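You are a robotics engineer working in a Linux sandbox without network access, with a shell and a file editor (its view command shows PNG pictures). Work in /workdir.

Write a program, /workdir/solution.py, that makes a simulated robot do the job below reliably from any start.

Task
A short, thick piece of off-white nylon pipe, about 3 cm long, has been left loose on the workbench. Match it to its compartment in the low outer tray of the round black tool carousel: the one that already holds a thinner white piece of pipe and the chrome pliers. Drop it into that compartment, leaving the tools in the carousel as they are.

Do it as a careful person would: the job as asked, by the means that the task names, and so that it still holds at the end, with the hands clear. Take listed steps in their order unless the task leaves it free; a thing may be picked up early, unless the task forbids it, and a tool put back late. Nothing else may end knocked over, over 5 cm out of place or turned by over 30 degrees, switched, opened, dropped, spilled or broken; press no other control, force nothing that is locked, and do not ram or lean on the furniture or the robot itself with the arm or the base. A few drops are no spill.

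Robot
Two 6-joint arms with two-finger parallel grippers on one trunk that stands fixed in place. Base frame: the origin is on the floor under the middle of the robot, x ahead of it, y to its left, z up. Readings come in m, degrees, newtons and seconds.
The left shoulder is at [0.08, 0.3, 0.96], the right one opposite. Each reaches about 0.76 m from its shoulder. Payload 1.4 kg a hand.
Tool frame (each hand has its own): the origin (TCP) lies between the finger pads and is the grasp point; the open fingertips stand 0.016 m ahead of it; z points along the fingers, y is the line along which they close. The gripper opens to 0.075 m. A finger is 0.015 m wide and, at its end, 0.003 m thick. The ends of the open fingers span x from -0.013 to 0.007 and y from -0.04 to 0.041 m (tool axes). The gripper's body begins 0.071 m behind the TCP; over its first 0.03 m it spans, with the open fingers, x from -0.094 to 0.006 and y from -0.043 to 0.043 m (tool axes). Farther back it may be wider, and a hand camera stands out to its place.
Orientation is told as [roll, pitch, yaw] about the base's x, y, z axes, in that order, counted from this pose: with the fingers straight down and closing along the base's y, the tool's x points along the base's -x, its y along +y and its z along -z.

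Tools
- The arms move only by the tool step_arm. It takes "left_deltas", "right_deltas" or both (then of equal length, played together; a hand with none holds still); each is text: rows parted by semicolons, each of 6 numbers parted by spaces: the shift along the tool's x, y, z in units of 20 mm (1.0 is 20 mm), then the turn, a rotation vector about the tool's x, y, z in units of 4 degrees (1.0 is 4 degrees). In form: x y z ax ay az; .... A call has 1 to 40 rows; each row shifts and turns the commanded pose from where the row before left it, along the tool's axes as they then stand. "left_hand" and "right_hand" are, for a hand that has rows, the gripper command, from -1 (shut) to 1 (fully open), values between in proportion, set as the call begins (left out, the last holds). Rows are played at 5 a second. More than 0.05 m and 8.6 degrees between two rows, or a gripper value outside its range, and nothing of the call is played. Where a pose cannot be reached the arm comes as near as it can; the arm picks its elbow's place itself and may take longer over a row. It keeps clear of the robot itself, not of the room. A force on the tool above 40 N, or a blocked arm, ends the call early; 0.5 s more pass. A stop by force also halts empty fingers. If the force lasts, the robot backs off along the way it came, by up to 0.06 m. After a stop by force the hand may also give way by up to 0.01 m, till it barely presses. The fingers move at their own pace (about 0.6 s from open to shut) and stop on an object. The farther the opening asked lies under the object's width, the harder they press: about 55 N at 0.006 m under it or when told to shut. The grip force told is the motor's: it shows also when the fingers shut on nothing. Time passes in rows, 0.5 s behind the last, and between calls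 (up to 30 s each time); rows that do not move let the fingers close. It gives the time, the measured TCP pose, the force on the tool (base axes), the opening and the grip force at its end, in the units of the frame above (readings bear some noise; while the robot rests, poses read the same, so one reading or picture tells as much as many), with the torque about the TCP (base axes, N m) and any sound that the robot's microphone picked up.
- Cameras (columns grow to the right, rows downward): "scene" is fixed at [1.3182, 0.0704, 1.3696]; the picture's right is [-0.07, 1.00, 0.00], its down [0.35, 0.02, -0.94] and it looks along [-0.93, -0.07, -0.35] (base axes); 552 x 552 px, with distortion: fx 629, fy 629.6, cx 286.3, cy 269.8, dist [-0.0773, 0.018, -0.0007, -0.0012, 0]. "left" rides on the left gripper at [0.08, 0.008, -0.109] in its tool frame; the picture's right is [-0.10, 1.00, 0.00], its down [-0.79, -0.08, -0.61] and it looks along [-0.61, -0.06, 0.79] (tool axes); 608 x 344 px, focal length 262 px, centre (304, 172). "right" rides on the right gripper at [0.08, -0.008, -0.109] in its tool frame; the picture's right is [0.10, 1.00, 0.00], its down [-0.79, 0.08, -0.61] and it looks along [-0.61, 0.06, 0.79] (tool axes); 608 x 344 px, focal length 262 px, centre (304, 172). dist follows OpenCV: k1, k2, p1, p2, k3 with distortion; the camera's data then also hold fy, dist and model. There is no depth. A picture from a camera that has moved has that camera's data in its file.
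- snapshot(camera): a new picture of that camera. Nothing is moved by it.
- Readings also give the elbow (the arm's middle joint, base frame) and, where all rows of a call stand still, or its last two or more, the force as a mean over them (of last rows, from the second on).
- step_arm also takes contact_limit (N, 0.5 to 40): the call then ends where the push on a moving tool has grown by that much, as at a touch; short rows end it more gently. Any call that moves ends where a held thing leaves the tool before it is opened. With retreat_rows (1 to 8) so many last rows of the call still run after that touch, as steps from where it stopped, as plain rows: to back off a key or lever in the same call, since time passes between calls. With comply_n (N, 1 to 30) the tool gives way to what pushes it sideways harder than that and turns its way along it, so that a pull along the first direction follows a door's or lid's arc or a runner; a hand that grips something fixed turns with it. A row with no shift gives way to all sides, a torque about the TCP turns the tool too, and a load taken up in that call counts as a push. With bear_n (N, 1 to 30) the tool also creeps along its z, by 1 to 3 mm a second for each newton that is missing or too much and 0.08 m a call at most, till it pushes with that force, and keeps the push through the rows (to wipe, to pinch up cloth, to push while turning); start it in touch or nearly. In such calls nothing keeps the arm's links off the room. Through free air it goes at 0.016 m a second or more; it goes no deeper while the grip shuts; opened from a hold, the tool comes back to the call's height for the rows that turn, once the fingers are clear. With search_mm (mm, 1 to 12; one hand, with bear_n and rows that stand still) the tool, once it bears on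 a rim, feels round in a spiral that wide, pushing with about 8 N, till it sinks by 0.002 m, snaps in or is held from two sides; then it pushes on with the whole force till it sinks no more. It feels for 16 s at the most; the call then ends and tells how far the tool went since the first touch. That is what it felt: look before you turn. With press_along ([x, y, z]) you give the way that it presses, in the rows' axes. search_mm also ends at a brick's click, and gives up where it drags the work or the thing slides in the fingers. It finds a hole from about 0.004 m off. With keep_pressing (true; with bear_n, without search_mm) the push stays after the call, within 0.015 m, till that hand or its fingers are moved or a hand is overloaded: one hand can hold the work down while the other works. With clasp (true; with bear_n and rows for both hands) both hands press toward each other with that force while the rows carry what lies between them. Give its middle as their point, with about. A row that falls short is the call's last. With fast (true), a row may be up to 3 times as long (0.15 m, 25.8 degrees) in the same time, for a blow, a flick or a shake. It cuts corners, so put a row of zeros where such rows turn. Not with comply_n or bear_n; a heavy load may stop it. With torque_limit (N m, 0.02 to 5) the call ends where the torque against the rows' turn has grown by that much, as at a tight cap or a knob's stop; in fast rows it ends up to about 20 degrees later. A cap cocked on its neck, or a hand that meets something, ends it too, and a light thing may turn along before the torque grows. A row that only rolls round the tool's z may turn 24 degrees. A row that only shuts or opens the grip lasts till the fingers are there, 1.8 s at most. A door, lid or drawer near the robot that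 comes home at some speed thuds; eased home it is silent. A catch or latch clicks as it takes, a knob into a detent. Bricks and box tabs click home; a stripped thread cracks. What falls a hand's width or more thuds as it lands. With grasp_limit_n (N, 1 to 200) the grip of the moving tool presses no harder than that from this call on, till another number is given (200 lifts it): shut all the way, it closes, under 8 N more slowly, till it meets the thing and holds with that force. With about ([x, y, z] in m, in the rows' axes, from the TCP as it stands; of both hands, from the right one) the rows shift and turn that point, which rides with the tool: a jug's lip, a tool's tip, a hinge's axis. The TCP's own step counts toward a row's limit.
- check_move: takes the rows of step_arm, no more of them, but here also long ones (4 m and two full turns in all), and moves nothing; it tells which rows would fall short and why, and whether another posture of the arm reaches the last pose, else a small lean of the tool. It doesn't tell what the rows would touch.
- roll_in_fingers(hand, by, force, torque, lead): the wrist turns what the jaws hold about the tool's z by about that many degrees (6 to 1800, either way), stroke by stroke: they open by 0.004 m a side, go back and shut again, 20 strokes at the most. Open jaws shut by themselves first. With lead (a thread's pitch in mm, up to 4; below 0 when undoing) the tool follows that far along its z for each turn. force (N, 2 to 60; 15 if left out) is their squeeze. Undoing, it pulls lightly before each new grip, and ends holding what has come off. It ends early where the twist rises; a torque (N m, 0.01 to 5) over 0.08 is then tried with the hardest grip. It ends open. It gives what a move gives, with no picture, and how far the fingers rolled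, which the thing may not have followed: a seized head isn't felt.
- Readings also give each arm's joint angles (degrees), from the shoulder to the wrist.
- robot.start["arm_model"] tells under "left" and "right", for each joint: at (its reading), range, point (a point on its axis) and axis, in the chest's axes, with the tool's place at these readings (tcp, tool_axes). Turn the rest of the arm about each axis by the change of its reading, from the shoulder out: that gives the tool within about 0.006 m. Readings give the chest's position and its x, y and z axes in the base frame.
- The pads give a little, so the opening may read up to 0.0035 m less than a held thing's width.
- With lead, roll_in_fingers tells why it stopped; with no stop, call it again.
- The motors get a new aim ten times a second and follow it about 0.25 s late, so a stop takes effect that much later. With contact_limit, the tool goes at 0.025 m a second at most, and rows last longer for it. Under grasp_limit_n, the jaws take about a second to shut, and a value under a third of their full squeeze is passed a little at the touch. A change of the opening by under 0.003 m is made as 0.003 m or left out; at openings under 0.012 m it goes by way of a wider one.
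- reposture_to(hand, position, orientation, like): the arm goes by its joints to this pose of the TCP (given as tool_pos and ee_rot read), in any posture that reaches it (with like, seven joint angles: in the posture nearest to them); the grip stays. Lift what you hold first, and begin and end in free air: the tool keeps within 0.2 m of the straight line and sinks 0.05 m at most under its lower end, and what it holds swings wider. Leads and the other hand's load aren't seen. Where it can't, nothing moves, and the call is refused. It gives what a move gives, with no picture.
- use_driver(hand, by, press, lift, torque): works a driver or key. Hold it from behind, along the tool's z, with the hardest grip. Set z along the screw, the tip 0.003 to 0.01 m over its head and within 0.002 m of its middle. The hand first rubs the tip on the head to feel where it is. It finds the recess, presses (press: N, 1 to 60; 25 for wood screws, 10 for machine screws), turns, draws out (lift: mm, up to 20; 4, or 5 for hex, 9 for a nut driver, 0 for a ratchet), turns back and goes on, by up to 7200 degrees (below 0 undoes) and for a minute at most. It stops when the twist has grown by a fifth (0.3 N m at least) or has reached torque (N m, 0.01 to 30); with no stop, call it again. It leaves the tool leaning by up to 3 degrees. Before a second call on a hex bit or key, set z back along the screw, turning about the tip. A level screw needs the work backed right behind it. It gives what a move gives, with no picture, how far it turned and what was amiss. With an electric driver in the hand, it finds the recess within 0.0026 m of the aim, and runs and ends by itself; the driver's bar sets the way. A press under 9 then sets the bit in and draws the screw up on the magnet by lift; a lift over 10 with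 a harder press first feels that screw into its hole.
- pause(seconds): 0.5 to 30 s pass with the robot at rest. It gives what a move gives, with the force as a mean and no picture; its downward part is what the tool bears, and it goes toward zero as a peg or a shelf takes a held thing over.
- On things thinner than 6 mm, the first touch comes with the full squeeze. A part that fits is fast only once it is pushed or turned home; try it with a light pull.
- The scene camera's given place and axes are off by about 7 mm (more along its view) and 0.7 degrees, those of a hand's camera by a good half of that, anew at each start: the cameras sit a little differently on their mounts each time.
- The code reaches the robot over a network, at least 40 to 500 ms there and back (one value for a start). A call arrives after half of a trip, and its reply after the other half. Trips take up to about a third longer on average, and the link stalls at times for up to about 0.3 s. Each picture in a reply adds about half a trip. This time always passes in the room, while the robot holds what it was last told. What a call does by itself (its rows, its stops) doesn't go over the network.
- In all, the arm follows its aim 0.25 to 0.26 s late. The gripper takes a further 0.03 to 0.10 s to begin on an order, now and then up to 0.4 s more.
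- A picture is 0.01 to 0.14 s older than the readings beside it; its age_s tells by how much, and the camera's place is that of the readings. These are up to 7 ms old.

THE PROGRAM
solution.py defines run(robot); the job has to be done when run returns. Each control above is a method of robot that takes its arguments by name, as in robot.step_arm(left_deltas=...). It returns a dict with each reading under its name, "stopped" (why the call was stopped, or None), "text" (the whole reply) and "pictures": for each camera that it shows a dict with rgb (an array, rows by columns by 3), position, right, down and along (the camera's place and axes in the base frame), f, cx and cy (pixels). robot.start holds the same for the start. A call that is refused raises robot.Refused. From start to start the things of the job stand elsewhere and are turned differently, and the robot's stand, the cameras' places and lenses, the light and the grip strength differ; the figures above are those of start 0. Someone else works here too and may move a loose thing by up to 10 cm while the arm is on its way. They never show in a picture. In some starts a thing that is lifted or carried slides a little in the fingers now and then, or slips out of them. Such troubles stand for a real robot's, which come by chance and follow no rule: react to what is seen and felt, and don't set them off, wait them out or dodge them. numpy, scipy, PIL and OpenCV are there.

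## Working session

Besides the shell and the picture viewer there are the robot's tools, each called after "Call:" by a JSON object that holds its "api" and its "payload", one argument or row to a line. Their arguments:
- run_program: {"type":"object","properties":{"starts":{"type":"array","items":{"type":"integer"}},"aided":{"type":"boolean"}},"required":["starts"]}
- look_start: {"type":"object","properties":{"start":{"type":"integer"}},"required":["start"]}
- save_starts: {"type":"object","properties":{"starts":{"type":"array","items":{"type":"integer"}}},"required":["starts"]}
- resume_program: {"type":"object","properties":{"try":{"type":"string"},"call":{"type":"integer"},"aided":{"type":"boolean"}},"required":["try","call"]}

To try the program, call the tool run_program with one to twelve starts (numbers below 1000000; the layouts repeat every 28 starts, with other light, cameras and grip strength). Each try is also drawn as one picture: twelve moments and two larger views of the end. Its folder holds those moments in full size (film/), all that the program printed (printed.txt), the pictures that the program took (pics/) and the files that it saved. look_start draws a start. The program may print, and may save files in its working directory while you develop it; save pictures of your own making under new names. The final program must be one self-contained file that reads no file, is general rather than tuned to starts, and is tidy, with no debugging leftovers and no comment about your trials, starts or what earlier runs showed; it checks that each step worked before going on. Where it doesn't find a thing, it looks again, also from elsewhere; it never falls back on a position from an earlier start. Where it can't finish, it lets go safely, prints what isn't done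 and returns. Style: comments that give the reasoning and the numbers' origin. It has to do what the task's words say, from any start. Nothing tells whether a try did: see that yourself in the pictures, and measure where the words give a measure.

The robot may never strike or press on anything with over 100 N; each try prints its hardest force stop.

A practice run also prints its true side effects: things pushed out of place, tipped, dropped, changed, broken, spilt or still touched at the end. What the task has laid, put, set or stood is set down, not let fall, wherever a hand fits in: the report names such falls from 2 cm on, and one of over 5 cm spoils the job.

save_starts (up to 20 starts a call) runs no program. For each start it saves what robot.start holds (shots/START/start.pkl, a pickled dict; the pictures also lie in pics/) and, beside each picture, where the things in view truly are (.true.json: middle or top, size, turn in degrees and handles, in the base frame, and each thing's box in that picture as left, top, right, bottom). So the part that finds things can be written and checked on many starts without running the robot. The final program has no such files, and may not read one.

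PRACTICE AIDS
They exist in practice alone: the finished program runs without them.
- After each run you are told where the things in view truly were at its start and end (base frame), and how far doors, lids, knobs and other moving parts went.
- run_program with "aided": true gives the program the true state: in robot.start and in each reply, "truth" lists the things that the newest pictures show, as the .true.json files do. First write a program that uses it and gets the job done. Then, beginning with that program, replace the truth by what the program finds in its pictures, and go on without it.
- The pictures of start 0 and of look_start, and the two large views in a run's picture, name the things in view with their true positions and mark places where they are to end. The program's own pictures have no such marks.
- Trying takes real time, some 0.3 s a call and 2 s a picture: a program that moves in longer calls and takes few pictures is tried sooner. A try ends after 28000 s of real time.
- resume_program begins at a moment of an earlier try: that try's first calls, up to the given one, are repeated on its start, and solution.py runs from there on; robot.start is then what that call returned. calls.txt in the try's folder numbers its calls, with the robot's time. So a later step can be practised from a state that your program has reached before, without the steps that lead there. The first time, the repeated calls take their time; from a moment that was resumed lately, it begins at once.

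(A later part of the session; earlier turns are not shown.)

View /workdir/w/z.png

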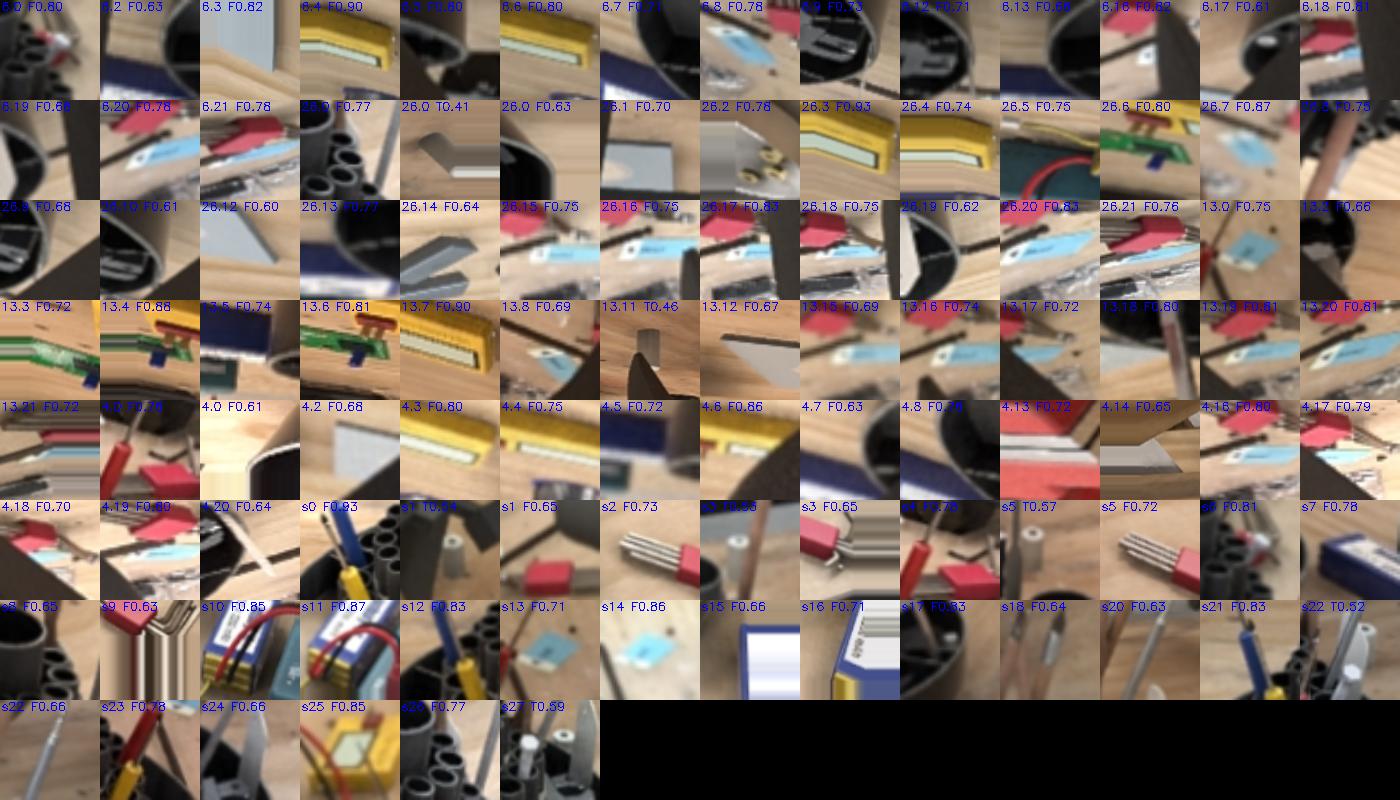

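```bash
cd /workdir && ls -la . src w && cat src/a_head.py
```

```text
.:
total 40
drwxr-xr-x  8 agent agent 4096 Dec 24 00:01 .
drwxr-xr-x 22 root  root  4096 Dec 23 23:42 ..
drwxr-xr-x  2 agent agent 4096 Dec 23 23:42 pics
drwxr-xr-x  8 agent agent 4096 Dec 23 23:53 runs
drwxr-xr-x 30 agent agent 4096 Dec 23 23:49 shots
-rw-r--r--  1 agent agent 4356 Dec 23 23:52 solution.py
drwxr-xr-x  2 agent agent 4096 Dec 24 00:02 src
drwxr-xr-x  3 agent agent 4096 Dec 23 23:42 start0
drwxr-xr-x  2 agent agent 4096 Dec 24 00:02 w

src:
total 44
drwxr-xr-x 2 agent agent  4096 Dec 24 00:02 .
drwxr-xr-x 8 agent agent  4096 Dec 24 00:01 ..
-rw-r--r-- 1 agent agent  4273 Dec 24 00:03 a_head.py
-rw-r--r-- 1 agent agent 14906 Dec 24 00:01 b_view.py
-rw-r--r-- 1 agent agent 10712 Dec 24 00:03 c_find.py

w:
total 468988
drwxr-xr-x 2 agent agent      4096 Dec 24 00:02 .
drwxr-xr-x 8 agent agent      4096 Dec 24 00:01 ..
-rw-r--r-- 1 agent agent 117812491 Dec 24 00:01 B13.pkl
-rw-r--r-- 1 agent agent 117797657 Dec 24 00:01 B26.pkl
-rw-r--r-- 1 agent agent 117815338 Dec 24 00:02 B4.pkl
-rw-r--r-- 1 agent agent 117814448 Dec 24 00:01 B6.pkl
-rw-r--r-- 1 agent agent     29891 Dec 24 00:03 _all.py
-rw-r--r-- 1 agent agent      5095 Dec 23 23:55 ba.py
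-rw-r--r-- 1 agent agent      3549 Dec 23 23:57 ba2.txt
-rw-r--r-- 1 agent agent      2421 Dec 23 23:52 base.py
-rw-r--r-- 1 agent agent      1203 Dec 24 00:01 dev.py
-rw-r--r-- 1 agent agent       907 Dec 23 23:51 e1.py
-rw-r--r-- 1 agent agent      1935 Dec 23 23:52 e2.py
-rw-r--r-- 1 agent agent       873 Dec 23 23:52 reach.py
-rw-r--r-- 1 agent agent   4011860 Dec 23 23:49 sc0.png
-rw-r--r-- 1 agent agent   3419730 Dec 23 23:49 sc1.png
-rw-r--r-- 1 agent agent      1219 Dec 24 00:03 t.py
-rw-r--r-- 1 agent agent      1656 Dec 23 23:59 t2.py
-rw-r--r-- 1 agent agent   1458809 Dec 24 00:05 z.png
"""Put the loose thick nylon pipe into its compartment of the tool carousel.

The arms' readings are off by millimetres and degrees, so every picture is first
registered to the earlier ones by the grain of the bench. That yields where the hand
truly is. The pipe, the tray and the compartment are found in the registered pictures.
One hand takes the pipe by its upper half and lowers it into the compartment, leaning
back so far that it stays clear of the tools. If that hand can't get at the pipe, the
other one first stands it where both reach.

Lengths are in metres and angles in degrees unless a name says otherwise.
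"""
from collections import namedtuple
from itertools import product

import cv2
import numpy as np
from scipy.spatial.transform import Rotation

# Measures of the bench and the things on it.
BENCH_Z = 0.85          # nominal; a difference goes into the hands' estimated error
PIPE_RADIUS, PIPE_LENGTH = 0.008, 0.027
THIN_RADIUS = 0.0045    # the thin pipe's top is level with the tray's rim
RIM_RADIUS, RIM_Z = 0.1215, BENCH_Z + 0.0388
HUB_RADIUS = 0.080      # inner wall of the tray
FLOOR_Z = BENCH_Z + 0.013
SECTOR = 60             # the tray has six compartments
# Upright cylinders (radius, top) that hold the tray with its contents and the tools.
CAROUSEL_HULL = ((0.124, BENCH_Z + 0.09), (0.114, BENCH_Z + 0.22))

# Measures of the hand, in tool axes.
FULL_OPENING = 0.075
TIP = np.array([0.007, 0.0, 0.016])   # the fingertips' edge on the camera's side
TIP_THICKNESS = 0.003
# A finger's sections from tip to root: z, x of its sloping edge, thickness.
FINGER = ((0.016, -0.005, TIP_THICKNESS), (-0.035, -0.050, 0.019), (-0.052, -0.093, 0.024),
          (-0.068, -0.093, 0.026))

# The part of the bench's plane that the arms can reach, as a raster.
MAP_CORNER, MAP_CELL, MAP_SHAPE = np.array([0.2, -0.55]), 0.0015, (480, 734)

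UP = np.array([0.0, 0.0, 1.0])
Pose = namedtuple("Pose", "pos rot")            # rot holds the tool's axes as columns
Pipe = namedtuple("Pipe", "centre axis score")


class Failure(Exception):
    """A step did not work; the text says which."""


# ---------------------------------------------------------------- geometry

def unit(v):
    return v / (np.linalg.norm(v, axis=-1, keepdims=True) + 1e-12)


def level(heading):
    """Level unit vector(s) for heading(s) counted from x toward y."""
    rad = np.radians(heading)
    return np.stack([np.cos(rad), np.sin(rad), np.zeros_like(rad)], -1)


def heading_of(v):
    return np.degrees(np.arctan2(v[1], v[0]))


def wrap(angle):
    return (angle + 180) % 360 - 180


def at_height(point, z):
    return np.array([point[0], point[1], z])


def level_distance(a, b):
    return np.linalg.norm((a - b)[..., :2], axis=-1)


def turn(rotvec):
    return Rotation.from_rotvec(rotvec).as_matrix()


def rotvec_of(rot):
    return Rotation.from_matrix(rot).as_rotvec()


def axes_matrix(axes):
    """The proper rotation nearest to three rounded axes."""
    return Rotation.from_matrix(np.array(axes).T).as_matrix()


def tool_rotation(roll_pitch_yaw):
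    fingers_down = np.diag([-1.0, 1.0, -1.0])
    return Rotation.from_euler("xyz", roll_pitch_yaw, degrees=True).as_matrix() @ fingers_down


def tip_pose(tip, lean, heading):
    """Fingertips at `tip`, pointing `lean` off straight down toward `heading`."""
    rot = tool_rotation([0, -lean, heading])
    return Pose(tip - rot @ TIP, rot)


def tip_of(pose):
    return pose.pos + pose.rot @ TIP


def shifted(pose, shift):
    return Pose(pose.pos + shift, pose.rot)


def level_grid(middle, reach, step):
    """Points on a level square raster round `middle`."""
    ticks = np.arange(-round(reach / step), round(reach / step) + 1) * step
    x, y = np.meshgrid(ticks, ticks)
    return middle + np.column_stack([x.ravel(), y.ravel(), np.zeros(x.size)])


def finger_corners(width, side):
    return np.array([[x, side * (width / 2 + y), z] for z, edge, thickness in FINGER
                     for x in (TIP[0] + 0.001, edge) for y in (0, thickness)])


def body_corners(width):
    """The rails behind the fingers; their sliders stand out when open and when shut."""
    half = max(0.052, width / 2 + FINGER[-1][2])
    return np.array(list(product((-0.094, 0.008), (-half, half), (-0.058, -0.09))))
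```

```bash
cd /workdir && cat src/b_view.py
```

```text
# ---------------------------------------------------------------- pictures

class Mount:
    """Where a hand's camera sits in its tool frame."""

    def __init__(self, picture, pose):
        self.rot = pose.rot.T @ axes_matrix([picture[k] for k in ("right", "down", "along")])
        self.given_pos = self.pos = pose.rot.T @ (picture["position"] - pose.pos)
        self.sightings = []

    def refine(self, view):
        """The given place is some 4 mm off. The two open fingertips, whose distance is
        known, tell the true one; the median drops pictures with dark things behind them."""
        if view.width < FULL_OPENING - 0.002:
            return
        normal, aim, lines = np.zeros((3, 3)), np.zeros(3), []
        for side in (-1, 1):
            tip = TIP + [0, side * (view.width + TIP_THICKNESS) / 2, 0]
            guess = view.lens @ self.rot.T @ (tip - self.given_pos)
            pixel = self.find_tip(view.rgb[..., 0], guess[:2] / guess[2])
            if pixel is None:
                return
            ray = unit(self.rot @ np.linalg.solve(view.lens, [*pixel, 1.0]))
            across = np.eye(3) - np.outer(ray, ray)
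            normal, aim = normal + across, aim + across @ tip
            lines.append((across, tip))
        pos = np.linalg.solve(normal, aim)
        miss = max(np.linalg.norm(across @ (pos - tip)) for across, tip in lines)
        if miss < 0.001 and np.linalg.norm(pos - self.given_pos) < 0.025:
            self.sightings.append(pos)
            self.pos = np.median(self.sightings, axis=0)

    @staticmethod
    def find_tip(red, guess, half=36, zoom=4):
        """The top of the dark wedge that enters the window round `guess` from below."""
        left, top = np.round(guess).astype(int) - half
        window = cv2.resize(red[top:top + 2 * half, left:left + 2 * half], None,
                            fx=zoom, fy=zoom, interpolation=cv2.INTER_CUBIC)
        dark = cv2.threshold(window, 0, 1, cv2.THRESH_BINARY_INV | cv2.THRESH_OTSU)[1]
        labels = cv2.connectedComponents(dark)[1]
        if not labels[-1].any():
            return None
        rows, cols = np.nonzero(labels == 1 + np.bincount(labels[-1])[1:].argmax())
        end = cols[rows <= rows.min() + 1.5 * zoom]
        neck = cols[rows <= rows.min() + 12 * zoom]
        # A bare fingertip is 5 px wide at its end and about 16 px wide 12 px farther down.
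        if rows.min() == 0 or np.ptp(end) > 9 * zoom or not 11 < np.ptp(neck) / zoom < 22:
            return None
        return np.array([left, top]) + np.array([end.mean() + 0.5, rows.min()]) / zoom - 0.5


class View:
    """A picture with its camera's pose. `read` is the tool's pose as the motors tell it
    (for the scene camera its own given pose); `place` corrects that."""

    def __init__(self, camera, picture, mount=None, width=None):
        self.camera, self.mount, self.width = camera, mount, width
        self.focal = picture["f"]
        self.lens = np.array([[self.focal, 0, picture["cx"] - 0.5],
                              [0, picture.get("fy", self.focal), picture["cy"] - 0.5], [0, 0, 1]])
        self.rgb = np.ascontiguousarray(picture["rgb"], np.uint8)
        if picture.get("dist") is not None:
            self.rgb = cv2.undistort(self.rgb, self.lens, np.array(picture["dist"], float))
        rot = axes_matrix([picture[k] for k in ("right", "down", "along")])
        self.read = Pose(np.array(picture["position"], float), rot)
        unhidden = np.ones(self.rgb.shape[:2], np.uint8)
        if mount:
            rot = rot @ mount.rot.T
            self.read = Pose(self.read.pos - rot @ mount.given_pos, rot)
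            mount.refine(self)
            self.blank_own_hand(unhidden)
        self.place(np.zeros(6))

        # Logarithms make contrasts independent of exposure and colour cast. Wood is
        # warm (red over blue); nylon, steel and the black plastic are neutral.
        smooth = cv2.GaussianBlur(self.rgb.astype(np.float32), (0, 0), 0.6) + 8
        self.light = np.log(smooth.mean(2))
        self.warmth = np.log(smooth[..., 0] / smooth[..., 2])
        self.unhidden = unhidden.astype(np.float32)
        self.wood, self.dark = self.classify()

    def blank_own_hand(self, mask):
        for part in (finger_corners(self.width, -1), finger_corners(self.width, 1),
                     body_corners(self.width)):
            seen = (part - self.mount.pos) @ self.mount.rot @ self.lens.T
            outline = cv2.convexHull(np.round(seen[:, :2] / seen[:, 2:]).astype(np.int32))
            cv2.fillConvexPoly(mask, outline, 0)

    def classify(self):
        """Masks of bare wood and of black things, judged against this picture's wood,
        which is the warmer half of what shows of the bench's plane."""
        points = level_grid(np.array([0.65, 0.0, BENCH_Z]), 0.35, 0.005)
        light, warmth = self.sample(self.light, points), self.sample(self.warmth, points)
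        lit = np.isfinite(light)
        if lit.sum() < 50:
            return 0 * self.unhidden, 0 * self.unhidden
        lit &= light > np.percentile(light[lit], 80) - 0.6
        warm = lit & (warmth >= np.median(warmth[lit]))
        dimmer = np.median(light[warm]) - self.light
        cooler = np.median(warmth[warm]) - cv2.GaussianBlur(self.warmth, (0, 0), 1.0)
        return self.unhidden * ((dimmer < 0.6) & (cooler < 0.24)), self.unhidden * (dimmer > 0.6)

    def place(self, error):
        """`error`: a turn in the tool's axes (radians), then a shift in the base frame."""
        self.error = error
        self.tool = Pose(self.read.pos + error[3:], self.read.rot @ turn(error[:3]))
        self.pos, self.rot = self.tool
        if self.mount:
            self.pos, self.rot = self.pos + self.rot @ self.mount.pos, self.rot @ self.mount.rot

    def sample(self, image, points):
        """The image's values where `points` show; NaN out of view and behind the hand."""
        seen = ((points - self.pos).reshape(-1, 3) @ (self.rot @ self.lens.T)).astype(np.float32)
        pixels = np.where(seen[:, 2:] > 0.01, seen[:, :2] / np.maximum(seen[:, 2:], 0.01), -9)
        count = len(pixels)
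        # remap wants a two-dimensional table with sides under 32768.
        table = np.pad(pixels.clip(-9, 9999), ((0, -count % 1024), (0, 0))).reshape(-1, 1024, 2)
        values, shown = (cv2.remap(layer, table, None, cv2.INTER_LINEAR).ravel()[:count]
                         for layer in (image, self.unhidden))
        return np.where(shown > 0.99, values, np.nan).reshape(points.shape[:-1])

    def cast(self, pixels, z):
        """Where the pixels' rays meet the level plane at height z."""
        rays = np.column_stack([pixels, np.ones(len(pixels))]) @ np.linalg.inv(self.lens).T
        rays = rays @ self.rot.T
        return self.pos + rays * (z - self.pos[2]) / np.minimum(rays[:, 2:], -1e-3)


class Plan:
    """The wood's grain in a view, redrawn as if seen from straight above."""

    def __init__(self, view):
        self.view, self.error = view, view.error
        corner = at_height(MAP_CORNER, BENCH_Z) - view.pos
        to_ray = np.column_stack([[0, MAP_CELL, 0], [MAP_CELL, 0, 0], corner])
        self.to_pixel = view.lens @ view.rot.T @ to_ray
        wood = cv2.morphologyEx(view.wood, cv2.MORPH_CLOSE, np.ones((7, 7)))   # keeps the knots
        wood, light = (cv2.warpPerspective(image, self.to_pixel, MAP_SHAPE[::-1],
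                                           flags=cv2.WARP_INVERSE_MAP | cv2.INTER_LINEAR)
                       for image in (cv2.erode(wood, np.ones((5, 5))), view.light))
        rows, cols = np.ogrid[:MAP_SHAPE[0], :MAP_SHAPE[1]]
        ahead = self.to_pixel[2, 0] * cols + self.to_pixel[2, 1] * rows + self.to_pixel[2, 2] > 0
        range2 = (corner[0] + rows * MAP_CELL) ** 2 + (corner[1] + cols * MAP_CELL) ** 2
        pixel_length = (range2 + corner[2] ** 2) / (abs(corner[2]) * view.focal)
        self.valid = (wood > 0.99) & ahead & (pixel_length < 0.005)   # coarser shows no grain
        weight = self.valid.astype(np.float32)
        fine, broad = (cv2.GaussianBlur(light * weight, (0, 0), sigma)
                       / (cv2.GaussianBlur(weight, (0, 0), sigma) + 1e-6) for sigma in (0.8, 4))
        self.grain = (fine - broad) * weight   # the band-pass removes the arms' soft shadows

    def match(self, other, reach, half=13):
        """Pixels of the same spots of grain in this view and the other, or None."""
        search = int(reach / MAP_CELL)
        edge = half + search
        both = cv2.erode((self.valid & other.valid).astype(np.uint8),
                         np.ones((2 * half - 4,) * 2), borderValue=0)
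        spots = cv2.goodFeaturesToTrack(self.grain, 40, 0.02, half, mask=both, blockSize=11)
        if spots is None:
            return None
        mine, theirs = np.pad(self.grain, half), np.pad(other.grain, edge)
        pairs = []
        for x, y in spots[:, 0].astype(int):
            fit = cv2.matchTemplate(theirs[y:y + 2 * edge + 1, x:x + 2 * edge + 1],
                                    mine[y:y + 2 * half + 1, x:x + 2 * half + 1],
                                    cv2.TM_CCOEFF_NORMED)
            _, best, _, (u, v) = cv2.minMaxLoc(fit)
            if best > 0.7 and 0 < u < 2 * search and 0 < v < 2 * search:
                du, dv = ((a - b) / (2 * (a + b - 2 * best) - 1e-9)   # a parabola's top
                          for a, b in (fit[v, [u - 1, u + 1]], fit[[v - 1, v + 1], u]))
                pairs.append([x, y, x + u + du - search, y + v + dv - search])
        if len(pairs) < 6:
            return None
        here, there = (np.ascontiguousarray(part) for part in np.hsplit(np.array(pairs), 2))
        agreed = cv2.estimateAffine2D(here, there, ransacReprojThreshold=1 + search / 15)[1]
        if agreed is None or agreed.sum() < max(6, len(pairs) / 2):
            return None
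        agreed = agreed[:, 0] > 0
        return (cv2.perspectiveTransform(here[None, agreed], self.to_pixel)[0],
                cv2.perspectiveTransform(there[None, agreed], other.to_pixel)[0])


class BenchMap:
    """Finds the pose error of every view such that all agree on the bench's grain."""

    def __init__(self):
        self.views, self.plans, self.links = [], [], {}

    @staticmethod
    def covariance(camera_a, a, camera_b, b):
        """Prior covariance of the errors at two read poses, per component. The sizes are
        those of the robot's description: a hand has a lasting error of some degrees and
        millimetres, and a smaller one that drifts with its posture."""
        if camera_a != camera_b:
            return np.zeros(6)
        if camera_a == "scene":
            return np.repeat([np.radians(0.5), 0.006], 3) ** 2
        apart = np.sum((a.pos - b.pos) ** 2) / 0.3 ** 2 + np.sum((a.rot - b.rot) ** 2) / 2
        return (np.repeat([np.radians(3.0), 0.005], 3) ** 2
                + np.repeat([np.radians(0.8), 0.004], 3) ** 2 * np.exp(-apart / 2))

    def prior_information(self):
        scatter = np.repeat([np.radians(0.07), 0.0004], 3) ** 2
        table = np.array([[self.covariance(a.camera, a.read, b.camera, b.read) + (a is b) * scatter
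                           for b in self.views] for a in self.views])
        return np.linalg.inv(table.transpose(2, 0, 1))

    def error_at(self, hand, pose):
        """The error to expect at a pose, from those of the views (a Gaussian process)."""
        ties = np.array([self.covariance(hand, pose, v.camera, v.read) for v in self.views])
        errors = np.array([v.error for v in self.views])
        return np.einsum("ak,kab,bk->k", ties, self.information, errors)

    def add(self, view):
        new = len(self.views)
        self.views.append(view)
        self.information = self.prior_information()
        self.adjust()
        self.plans.append(Plan(view))
        # Till a camera has been tied in a few times its plan may lie 6 cm off.
        ties = sum(self.views[a].camera == view.camera for a, _ in self.links)
        for reach in (0.06, 0.03, 0.008) if ties < 4 else (0.02, 0.006):
            overlap = [(self.plans[new].valid & plan.valid).sum() for plan in self.plans[:new]]
            for old in np.argsort(overlap)[::-1][:5]:
                pixels = self.plan(new).match(self.plan(old), reach)
                self.links.pop((new, old), None)
                if pixels:
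                    self.links[new, old] = pixels
            self.adjust()
        return view

    def plan(self, index):
        """The view's plan, redrawn if its pose has changed by over 1 mm or 0.2 degrees."""
        change = np.abs(self.views[index].error - self.plans[index].error)
        if change[:3].max() > np.radians(0.2) or change[3:].max() > 0.001:
            self.plans[index] = Plan(self.views[index])
        return self.plans[index]

    def adjust(self):
        """Gauss-Newton on the gaps between matched spots, with Cauchy weights."""
        size = 6 * len(self.views)
        prior = np.zeros((size, size))
        for k in range(6):
            prior[k::6, k::6] = self.information[k]
        for tolerance in (100, 20, 5, 2, 2):   # in standard deviations
            errors = np.concatenate([v.error for v in self.views])
            normal, pull = prior.copy(), -prior @ errors
            for (a, b), pixels in self.links.items():
                gap, slope = self.gaps(self.views[a], self.views[b], *pixels)
                weight = 1 / (1 + np.sum(gap ** 2, 1) / tolerance ** 2)
                slots = np.r_[6 * a:6 * a + 6, 6 * b:6 * b + 6]
                normal[np.ix_(slots, slots)] += np.einsum("n,nri,nrj->ij", weight, slope, slope)
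                pull[slots] -= np.einsum("n,nri,nr->i", weight, slope, gap)
            errors += np.linalg.solve(normal, pull)
            for view, error in zip(self.views, errors.reshape(-1, 6)):
                view.place(error)

    @staticmethod
    def gaps(view_a, view_b, pixels_a, pixels_b):
        """The gaps in units of their noise, and their slopes by both views' errors."""
        spots_a, spots_b = view_a.cast(pixels_a, BENCH_Z), view_b.cast(pixels_b, BENCH_Z)
        spots = (spots_a + spots_b) / 2
        noise, slopes = np.eye(2) * 0.00015 ** 2, []
        for view, sign in ((view_a, 1), (view_b, -1)):
            rays = spots - view.pos
            onto_bench = (np.eye(3) - (rays / rays[:, 2:])[:, :, None] * UP)[:, :2]
            swing = np.cross(view.tool.rot.T, (spots - view.tool.pos)[:, None]).transpose(0, 2, 1)
            slopes += [sign * onto_bench @ swing, sign * onto_bench]
            blur = np.sum(rays ** 2, 1) * (0.2 / view.focal) ** 2   # a match is good to 0.2 px
            noise = noise + blur[:, None, None] * onto_bench @ onto_bench.transpose(0, 2, 1)
        whiten = np.linalg.inv(np.linalg.cholesky(noise))
        gap = (whiten @ (spots_a - spots_b)[:, :2, None])[..., 0]
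        return gap, whiten @ np.concatenate(slopes, 2)
```

```bash
cd /workdir && cat src/c_find.py; cat w/dev.py; cat w/t.py; cat w/base.py; cat w/e2.py
```

```text
# ---------------------------------------------------------------- finding the pipe

def shown_mean(values, axis=-1, least=1):
    """Mean of the values that are not NaN; fewer than `least` are filled up with zeros."""
    return np.nansum(values, axis) / np.maximum(np.isfinite(values).sum(axis), least)


def pipe_cues(view, centres, axes, by_carousel):
    """Three cues, each from -1 to 1, that the pipe is at each of these poses: its outline,
    its whiteness where it faces up, and its dark bore."""
    sight = view.pos - centres
    pixel = np.linalg.norm(sight, axis=1)[:, None, None] / view.focal
    sight = unit(sight)
    facing = np.sum(axes * sight, 1, keepdims=True)
    axes, facing = axes * np.where(facing < 0, -1, 1), np.abs(facing)
    across = unit(np.cross(axes, sight))
    front, endways = np.cross(across, axes), unit(axes - facing * sight)
    centres, axes, across, front, endways, facing = (
        v[:, None] for v in (centres, axes, across, front, endways, facing))
    end = axes * PIPE_LENGTH / 2

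    # Five points on each of the outline's four parts: two straight sides, two round ends.
    arc = np.radians([30, 60, 90, 120, 150])[:, None]
    along = np.linspace(-0.8, 0.8, 5)[:, None]
    outline, outward = [], []
    for sign in (1, -1):
        outline += [sign * PIPE_RADIUS * across + along * end,
                    sign * (end + PIPE_RADIUS * (np.cos(arc) * across - np.sin(arc) * front))]
        outward += [np.repeat(sign * across, len(along), 1),
                    sign * unit(facing * np.cos(arc) * across + np.sin(arc) * endways)]
    outline = centres + np.concatenate(outline, 1)
    step = np.concatenate(outward, 1) * np.maximum(1.3 * pixel, 0.0012)
    inside, outside, beyond = outline - step, outline + step, outline + 2.5 * step

    # Nylon is 0.1 to 0.4 less warm than wood, and lighter than the black carousel.
    cooler = view.sample(view.warmth, outside) - view.sample(view.warmth, inside)
    edge = np.tanh(cooler / 0.1) * view.sample(view.wood, beyond)
    if by_carousel:
        lighter = view.sample(view.light, inside) - view.sample(view.light, outside)
        contrast = np.tanh(np.maximum(lighter / 0.4, cooler / 0.1))
        edge = np.maximum(edge, contrast * view.sample(view.dark, beyond))
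    parts = edge.reshape(-1, 4, 5)
    weakest = np.where(np.isfinite(parts).sum(2) > 1, shown_mean(parts), 1).min(1)
    edge = shown_mean(edge, least=0.6 * edge.shape[1])
    edge = 0.6 * edge + 0.4 * np.minimum(weakest, edge)   # a mere streak has no ends

    ring = np.radians(np.arange(0, 360, 60))[:, None]
    face = centres + end + 0.68 * PIPE_RADIUS * (np.cos(ring) * across + np.sin(ring) * front)
    back = centres + 0.9 * PIPE_RADIUS * unit(UP + front) + np.cos(ring) * 0.7 * end
    upper = np.where(np.abs(axes[..., 2:]) > 0.7, face, back)
    whiteness = view.light - view.warmth
    white = (shown_mean(view.sample(whiteness, upper), least=3)
             - shown_mean(view.sample(whiteness, beyond)))
    bore = shown_mean(view.sample(view.light, face) - view.sample(view.light, centres + end))
    return edge, np.tanh(white / 0.4), np.tanh(bore / 0.25)


def best_pipe(view, centres, axes, by_carousel):
    """The best of all pairings of these centres and axes."""
    centres, axes = np.repeat(centres, len(axes), 0), np.tile(axes, (len(centres), 1))
    edge, white, bore = pipe_cues(view, centres, axes, by_carousel)
    scores = 0.65 * edge + 0.2 * white + 0.15 * bore
    best = scores.argmax()
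    return Pipe(centres[best], axes[best], scores[best])


def is_standing(pipe):
    return abs(pipe.axis[2]) > 0.7


def fit_pipe(view, pixel, by_carousel):
    """The pipe, standing or lying on the bench, whose upper side shows at `pixel`."""
    standing = Pipe(view.cast([pixel], BENCH_Z + PIPE_LENGTH)[0] - UP * PIPE_LENGTH / 2, UP, 0)
    lying = Pipe(view.cast([pixel], BENCH_Z + 1.7 * PIPE_RADIUS)[0] - 0.7 * PIPE_RADIUS * UP,
                 level(0.0), 0)
    for reach, step, turns in ((0.018, 0.003, 15.0 * np.arange(12)),
                               (0.004, 0.001, 4.0 * np.arange(-3, 4))):
        standing = best_pipe(view, level_grid(standing.centre, 1.5 * reach, step / 2), [UP],
                             by_carousel)
        lying = best_pipe(view, level_grid(lying.centre, reach, step),
                          level(heading_of(lying.axis) + turns), by_carousel)
    return max(standing, lying, key=lambda pipe: pipe.score)


def find_pipes(view, middle):
    """What looks like the pipe on the bench round the carousel at `middle`, best first.
    The model is fitted at the whitest small spots that have wood beside them."""
    whiteness = cv2.GaussianBlur(0.5 * view.light - view.warmth, (0, 0), 1.5)
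    spots = cv2.morphologyEx(whiteness, cv2.MORPH_TOPHAT, np.ones((41, 41)))
    spots *= view.unhidden * (1 - view.dark)
    rows, cols = np.nonzero((spots == cv2.dilate(spots, np.ones((11, 11)))) & (spots > 0.15))
    pixels = np.column_stack([cols, rows])
    places = view.cast(pixels, BENCH_Z + 0.8 * PIPE_LENGTH)

    sight = view.pos - places
    line = places[:, None] + unit(sight)[:, None] * np.linspace(0, 0.5, 50)[:, None]
    radius, z = level_distance(line, middle), line[..., 2]
    behind_carousel = ((radius < RIM_RADIUS) & (z < RIM_Z + 0.005)
                       | (radius < HUB_RADIUS) & (z < RIM_Z + 0.06)).any(1)
    sharp = np.linalg.norm(sight, axis=1) / view.focal < PIPE_RADIUS / 3.5   # 7 px across
    beside = unit(np.cross(sight, UP))[:, None] * np.array([-0.035, -0.025, 0.025, 0.035])[:, None]
    around = places[:, None] + np.concatenate([beside, beside / 2 - 0.04 * UP], 1)
    rank = spots[rows, cols].clip(0, 0.6) * (0.2 + shown_mean(view.sample(view.wood, around)))
    rank *= sharp & ~behind_carousel
    pipes = [fit_pipe(view, pixels[k], level_distance(places[k], middle) < 2 * RIM_RADIUS)
             for k in np.argsort(-rank)[:25] if rank[k] > 0.1]
    return sorted((pipe for pipe in pipes if level_distance(pipe.centre, middle) > RIM_RADIUS),
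                  key=lambda pipe: -pipe.score)


# ---------------------------------------------------------------- finding the compartment

def find_carousel(views):
    """Rough middle of the tray at the rim's height, or None: a disc that is black from
    every side, with a black tower on it, in a ring through which wood is seen."""
    cell = 0.005
    places = level_grid(np.array([0.65, 0.0, RIM_Z]), 0.5, cell)
    side = round(len(places) ** 0.5)

    def solid(points):
        wood, dark = (np.nan_to_num([v.sample(getattr(v, kind), points) for v in views]).max(0)
                      for kind in ("wood", "dark"))
        return np.where(wood > 0.5, -1, dark).reshape(side, side).astype(np.float32)

    def mean_within(image, inner, outer):
        radius = np.hypot(*np.mgrid[-32:33, -32:33]) * cell
        ring = ((radius >= inner) & (radius < outer)).astype(np.float32)
        return cv2.filter2D(image, -1, ring / ring.sum(), borderType=cv2.BORDER_CONSTANT)

    at_rim = solid(places)
    score = (mean_within(at_rim, HUB_RADIUS, RIM_RADIUS)
             - mean_within(at_rim, RIM_RADIUS + 0.005, RIM_RADIUS + 0.035)
             + mean_within(solid(places + 0.06 * UP), 0, 0.05)).ravel()
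    return places[score.argmax()] if score.max() > 1.4 else None   # 3 is the most there is


def ridge(view, points, aside):
    """How much lighter the points are than both their neighbours at +-`aside`, up to 1.
    The upper edges of the tray's walls catch the light and show as such thin lines."""
    middle, one, other = (view.sample(view.light, points + k * aside) for k in (0, 1, -1))
    return np.tanh((middle - np.maximum(one, other)).clip(0) / 0.3)


def fit_rim(view, rough, reach):
    """The tray's middle by the near half of its rim, or None if that doesn't show."""
    outward = level(heading_of(view.pos - rough) + np.linspace(-75, 75, 61))
    sight = rough + RIM_RADIUS * outward - view.pos
    aside = (unit(np.cross(sight, np.cross(UP, outward)))
             * np.linalg.norm(sight, axis=1, keepdims=True) * 2.5 / view.focal)
    middle = rough
    for span, step in ((reach, 0.001), (0.001, 0.00025)):
        middles = level_grid(middle, span, step)
        score = shown_mean(ridge(view, middles[:, None] + RIM_RADIUS * outward, aside), least=30)
        middle = middles[score.argmax()]
    view.rim_score = score.max()
    return middle if score.max() > 0.3 else None


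Compartment = namedtuple("Compartment", "first thin pliers")   # bearings from the tray's middle


def find_compartment(views, middles):
    """The sector that holds both the thin pipe and the pliers, or None. `middles` is the
    tray's middle as fitted in each view."""
    def seen(cue):
        return np.array([cue(view, middle) for view, middle in zip(views, middles)])

    bearings = np.arange(0, 360, 0.5)
    outward, sideways = level(bearings)[:, None], level(bearings + 90)[:, None]

    spokes = outward * np.linspace(HUB_RADIUS + 0.005, RIM_RADIUS - 0.005, 12)[:, None]
    walls = shown_mean(seen(lambda v, m: ridge(v, m + spokes, 0.003 * sideways)), (0, 2))
    walls = (walls ** 2).reshape(360 // SECTOR, -1).sum(0)
    phase = bearings[walls.argmax()]

    # The thin pipe's top is a light disc that is darker all round, at one place in all views.
    places = (outward * np.arange(HUB_RADIUS + 0.004, RIM_RADIUS - 0.004, 0.001)[:, None])
    around = level(np.arange(0.0, 360, 45))

    def disc(view, middle):
        inner, outer = (view.sample(view.light, middle + places[:, :, None] + radius * around)
                        for radius in (0.6 * THIN_RADIUS, 1.5 * THIN_RADIUS))
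        return np.sort(inner - outer)[..., :4].mean(-1) + 0 * (inner - outer).sum(-1)

    thin = shown_mean(seen(disc), 0, least=2).max(1)

    # The pliers stand on their handles and lean on the tower: a long streak that is
    # lighter than the black beside it. Its outer handle meets the rim's level near the
    # rim, and 7 cm higher it is about 2 cm farther in.
    rise = np.linspace(0.005, 0.07, 14)[:, None]
    pliers = np.zeros(len(bearings))
    for foot, slant in product((0.1, 0.104, 0.108, 0.112), (0.2, 0.3, 0.4)):
        handle = outward * (foot - slant * rise) + UP * rise
        streak = seen(lambda v, m: ridge(v, m + handle, 0.009 * sideways))
        pliers = np.maximum(pliers, shown_mean(streak, (0, 2), least=len(rise)))

    sectors = ((bearings - phase) % 360) // SECTOR
    found = []
    for sector in range(360 // SECTOR):
        a, b = (np.where(sectors == sector, cue, -9).argmax() for cue in (thin, pliers))
        found.append((thin[a], pliers[b], Compartment(phase + SECTOR * sector, *bearings[[a, b]])))
    return found, walls


import glob,pickle,json,sys,time
src=''.join(open(f).read() for f in sorted(glob.glob('/workdir/src/*.py')))
open('/workdir/w/_all.py','w').write(src)
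exec(compile(src,'/workdir/w/_all.py','exec'))
np.set_printoptions(precision=3,suppress=True,linewidth=200)
def mounts(S):
    return {h:Mount(S['pictures'][h],Pose(np.array(S[h+'_tool_pos']),tool_rotation(S[h+'_ee_rot']))) for h in ('left','right')}
def truth(i):
    T={}
    for c in ['scene','left','right']:
        for t in json.load(open(f'/workdir/shots/{i%28}/pics/000_{c}.true.json'))['things']: T.setdefault(t['name'],t)
    if 'tool carousel' in T: c=np.array(T['tool carousel']['centre'])
    else: c=np.array(T['carousel front pocket']['top'])+[.082,.057,0]
    p=np.array(T['thick nylon spacer']['centre']);p[2]=.8635
    return p,at_height(c.round(2),RIM_Z)
def old_map(s,sel=None):
    L=pickle.load(open(f'/workdir/runs/005_start{s}/log.pkl','rb'));M=mounts(L[0]);B=BenchMap()
    for i,r in enumerate(L):
        if sel and i not in sel: continue
        for h,p in r['pictures'].items():
            if h=='scene' and i: continue
            v=B.add(View(h,p,M.get(h),r.get(h+'_width')));v.i=i;v.first=v.error.copy()
    return B,M
exec(open('w/dev.py').read())
tiles=[]
def tile(v,k,tag):
    u=v.lens@v.rot.T@(k.centre-v.pos);sz=int(.07*v.focal/u[2])
    im=cv2.resize(cv2.getRectSubPix(v.rgb,(sz,sz),(u[0]/u[2],u[1]/u[2])),(100,100))[:,:,::-1].copy()
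    cv2.putText(im,tag,(1,10),0,.4,(255,0,0));tiles.append(im)
G=[]
def test(v,p,c,name,tol=.02):
    F=find_pipes(v,c)
    good=[k for k in F if level_distance(k.centre,p)<tol];bad=[k for k in F if level_distance(k.centre,p)>=tol]
    vis=np.isfinite(v.sample(v.light,p[None]))[0]
    if good: G.append(good[0].score)
    if vis and not(good and good[0].score>.7 and is_standing(good[0])): tile(v,Pipe(p,UP,0),name+' T%.2f'%(good[0].score if good else 0))
    if bad and bad[0].score>.6: tile(v,bad[0],name+' F%.2f'%bad[0].score)
t=time.time()
for s in (6,26,13,4):
    B=pickle.load(open(f'w/B{s}.pkl','rb'));p,c=truth(s)
    for v in B.views: test(v,p,c,f'{s}.{v.i}')
for s in range(28):
    S=pickle.load(open(f'shots/{s}/start.pkl','rb'));test(View('scene',S['pictures']['scene']),*truth(s),f's{s}',.06)
print(time.time()-t,len(G),np.percentile(G,[5,25,50,75]))
tiles+=[tiles[0]*0]*(-len(tiles)%14)
cv2.imwrite('w/z.png',np.vstack([np.hstack(tiles[i:i+14]) for i in range(0,len(tiles),14)]))
import numpy as np, cv2, pickle
from scipy.spatial.transform import Rotation as Rot
R0=np.diag([-1.,1,-1])
def rot_of(rpy): return Rot.from_euler('xyz',rpy,degrees=True).as_matrix()@R0
def rpy_of(R): return Rot.from_matrix(R@R0).as_euler('xyz',degrees=True)
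def lean(pitch,yaw): return rot_of([0,-pitch,yaw])
def read_pose(r,h): return np.array(r[h+'_tool_pos'],float),rot_of(r[h+'_ee_rot'])
def rows_between(p0,R0_,p1,R1,step=0.02,turn=5.,n=None):
    rv=Rot.from_matrix(R0_.T@R1).as_rotvec()
    n=n or max(1,int(np.ceil(max(np.linalg.norm(p1-p0)/step,np.degrees(np.linalg.norm(rv))/turn))))
    rows=[];R=R0_
    for i in range(n):
        rows.append(np.r_[R.T@(p1-p0)/n/0.02,np.degrees(rv)/n/4]);R=R@Rot.from_rotvec(rv/n).as_matrix()
    return rows
def text(rows): return '; '.join(' '.join('%.4f'%v for v in r) for r in rows)
def fk(m,q,chest=(0,0,0.96)):
    R=np.eye(3);t=np.zeros(3)
    for a0,a,p,ax in zip(m['at'],q,m['point'],m['axis']):
        ax=np.array(ax);p=np.array(p)
        if not ax.any(): continue
        Q=Rot.from_rotvec(ax/np.linalg.norm(ax)*np.radians(a-a0)).as_matrix()
        t=t+R@(p-Q@p);R=R@Q
    return R@m['tcp']+t+chest,R@np.array(m['tool_axes']).T
class Kin:
    def __init__(s,m,chest=(0,0,0.96)):
        s.idx=[i for i,a in enumerate(m['axis']) if np.any(a)]
        s.q0=np.radians(np.array(m['at'])[s.idx]); s.rng=np.radians(np.array(m['range'])[s.idx])
        s.pt=np.array(m['point'])[s.idx]+chest; a=np.array(m['axis'])[s.idx]; s.ax=a/np.linalg.norm(a,axis=1)[:,None]
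        s.tcp=np.array(m['tcp'])+chest; s.R=Rot.from_matrix(np.array(m['tool_axes']).T).as_matrix()
    def fk(s,q):
        R=np.eye(3);t=np.zeros(3);A=[];P=[]
        for d,p,ax in zip(q-s.q0,s.pt,s.ax):
            A.append(R@ax);P.append(R@p+t)
            Q=cv2.Rodrigues(ax*d)[0]; t=t+R@(p-Q@p);R=R@Q
        p=R@s.tcp+t;A=np.array(A)
        return p,R@s.R,np.vstack([np.cross(A,p-np.array(P)).T,A.T])
    def ik(s,p,R,q=None,margin=0):
        q=s.q0.copy() if q is None else q.copy()
        W=np.array([1,1,1,.2,.2,.2])
        for i in range(40):
            p1,R1,J=s.fk(q)
            e=np.r_[p-p1,cv2.Rodrigues(R@R1.T)[0].ravel()]*W
            if np.linalg.norm(e)<2e-4: return q
            J=J*W[:,None]
            d=np.linalg.solve(J.T@J+1e-5*np.eye(6),J.T@e)
            d*=min(1,0.4/np.abs(d).max())
            q=np.clip(q+d,s.rng[:,0]+margin,s.rng[:,1]-margin)
        return None
def run(robot):
    log=[robot.start]
    cmd={h:read_pose(robot.start,h) for h in ('left','right')}
    K={h:Kin(robot.start['arm_model'][h]) for h in cmd}
    def go(h,p,pitch,yaw,scene=False,**k):
        p=np.array(p,float);R=lean(pitch,yaw)
        if K[h].ik(p,R,margin=.05) is None: print('skip',h,p,pitch,yaw);return
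        rows=rows_between(*cmd[h],p,R)+[np.zeros(6)]*2
        r=robot.step_arm(**{h+'_deltas':text(rows)},**k)
        cmd[h]=(p,R)
        print(h,p,pitch,yaw,'->',np.round((r[h+'_tool_pos']-p)*1000,1),r[h+'_ee_rot'],r[h+'_contact_force'],r[h+'_width'],r['stopped'],r['time_s'],'reach' in r['text'])
        s=robot.snapshot(camera=h)
        if len(log)==1: print(s.keys(),s['text'])
        r['pictures']=dict(s['pictures'])
        if scene: r['pictures'].update(robot.snapshot(camera='scene')['pictures'])
        r['cmd']=(h,p,R)
        log.append(r);return r
    go('right',[0.38,-0.3,0.97],5,0)
    go('right',[0.38,-0.25,1.05],20,20)
    go('right',[0.46,-0.22,1.10],25,30)
    go('right',[0.52,-0.20,1.05],25,35)
    go('right',[0.52,-0.20,1.00],30,40,True)
    go('right',[0.52,-0.21,0.96],40,40,True,right_hand=-0.55)
    go('right',[0.51,-0.21,0.91],45,40,True)
    go('right',[0.48,-0.21,0.95],25,30,right_hand=1)
    go('right',[0.40,-0.10,1.05],22,35)
    go('right',[0.40,0.02,1.05],25,45)
    go('right',[0.40,0.02,0.97],25,45)
    go('right',[0.42,0.02,0.93],35,45)
    go('right',[0.42,0.02,0.91],45,45)
    go('right',[0.38,-0.1,0.95],15,10)
    go('right',[0.35,-0.3,1.0],15,0)
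    go('left',[0.38,0.3,0.97],5,0)
    go('left',[0.38,0.25,1.05],20,-20)
    go('left',[0.46,0.2,1.10],25,-30)
    go('left',[0.50,0.15,1.03],25,-25)
    go('left',[0.50,0.15,0.96],25,-25)
    go('left',[0.53,0.15,0.92],30,-20,True)
    go('left',[0.45,0.1,0.95],15,-30)
    go('left',[0.40,0.0,1.03],20,-40)
    go('left',[0.42,0.0,0.93],30,-40,True,left_hand=-1)
    pickle.dump(log,open('log.pkl','wb'))
```

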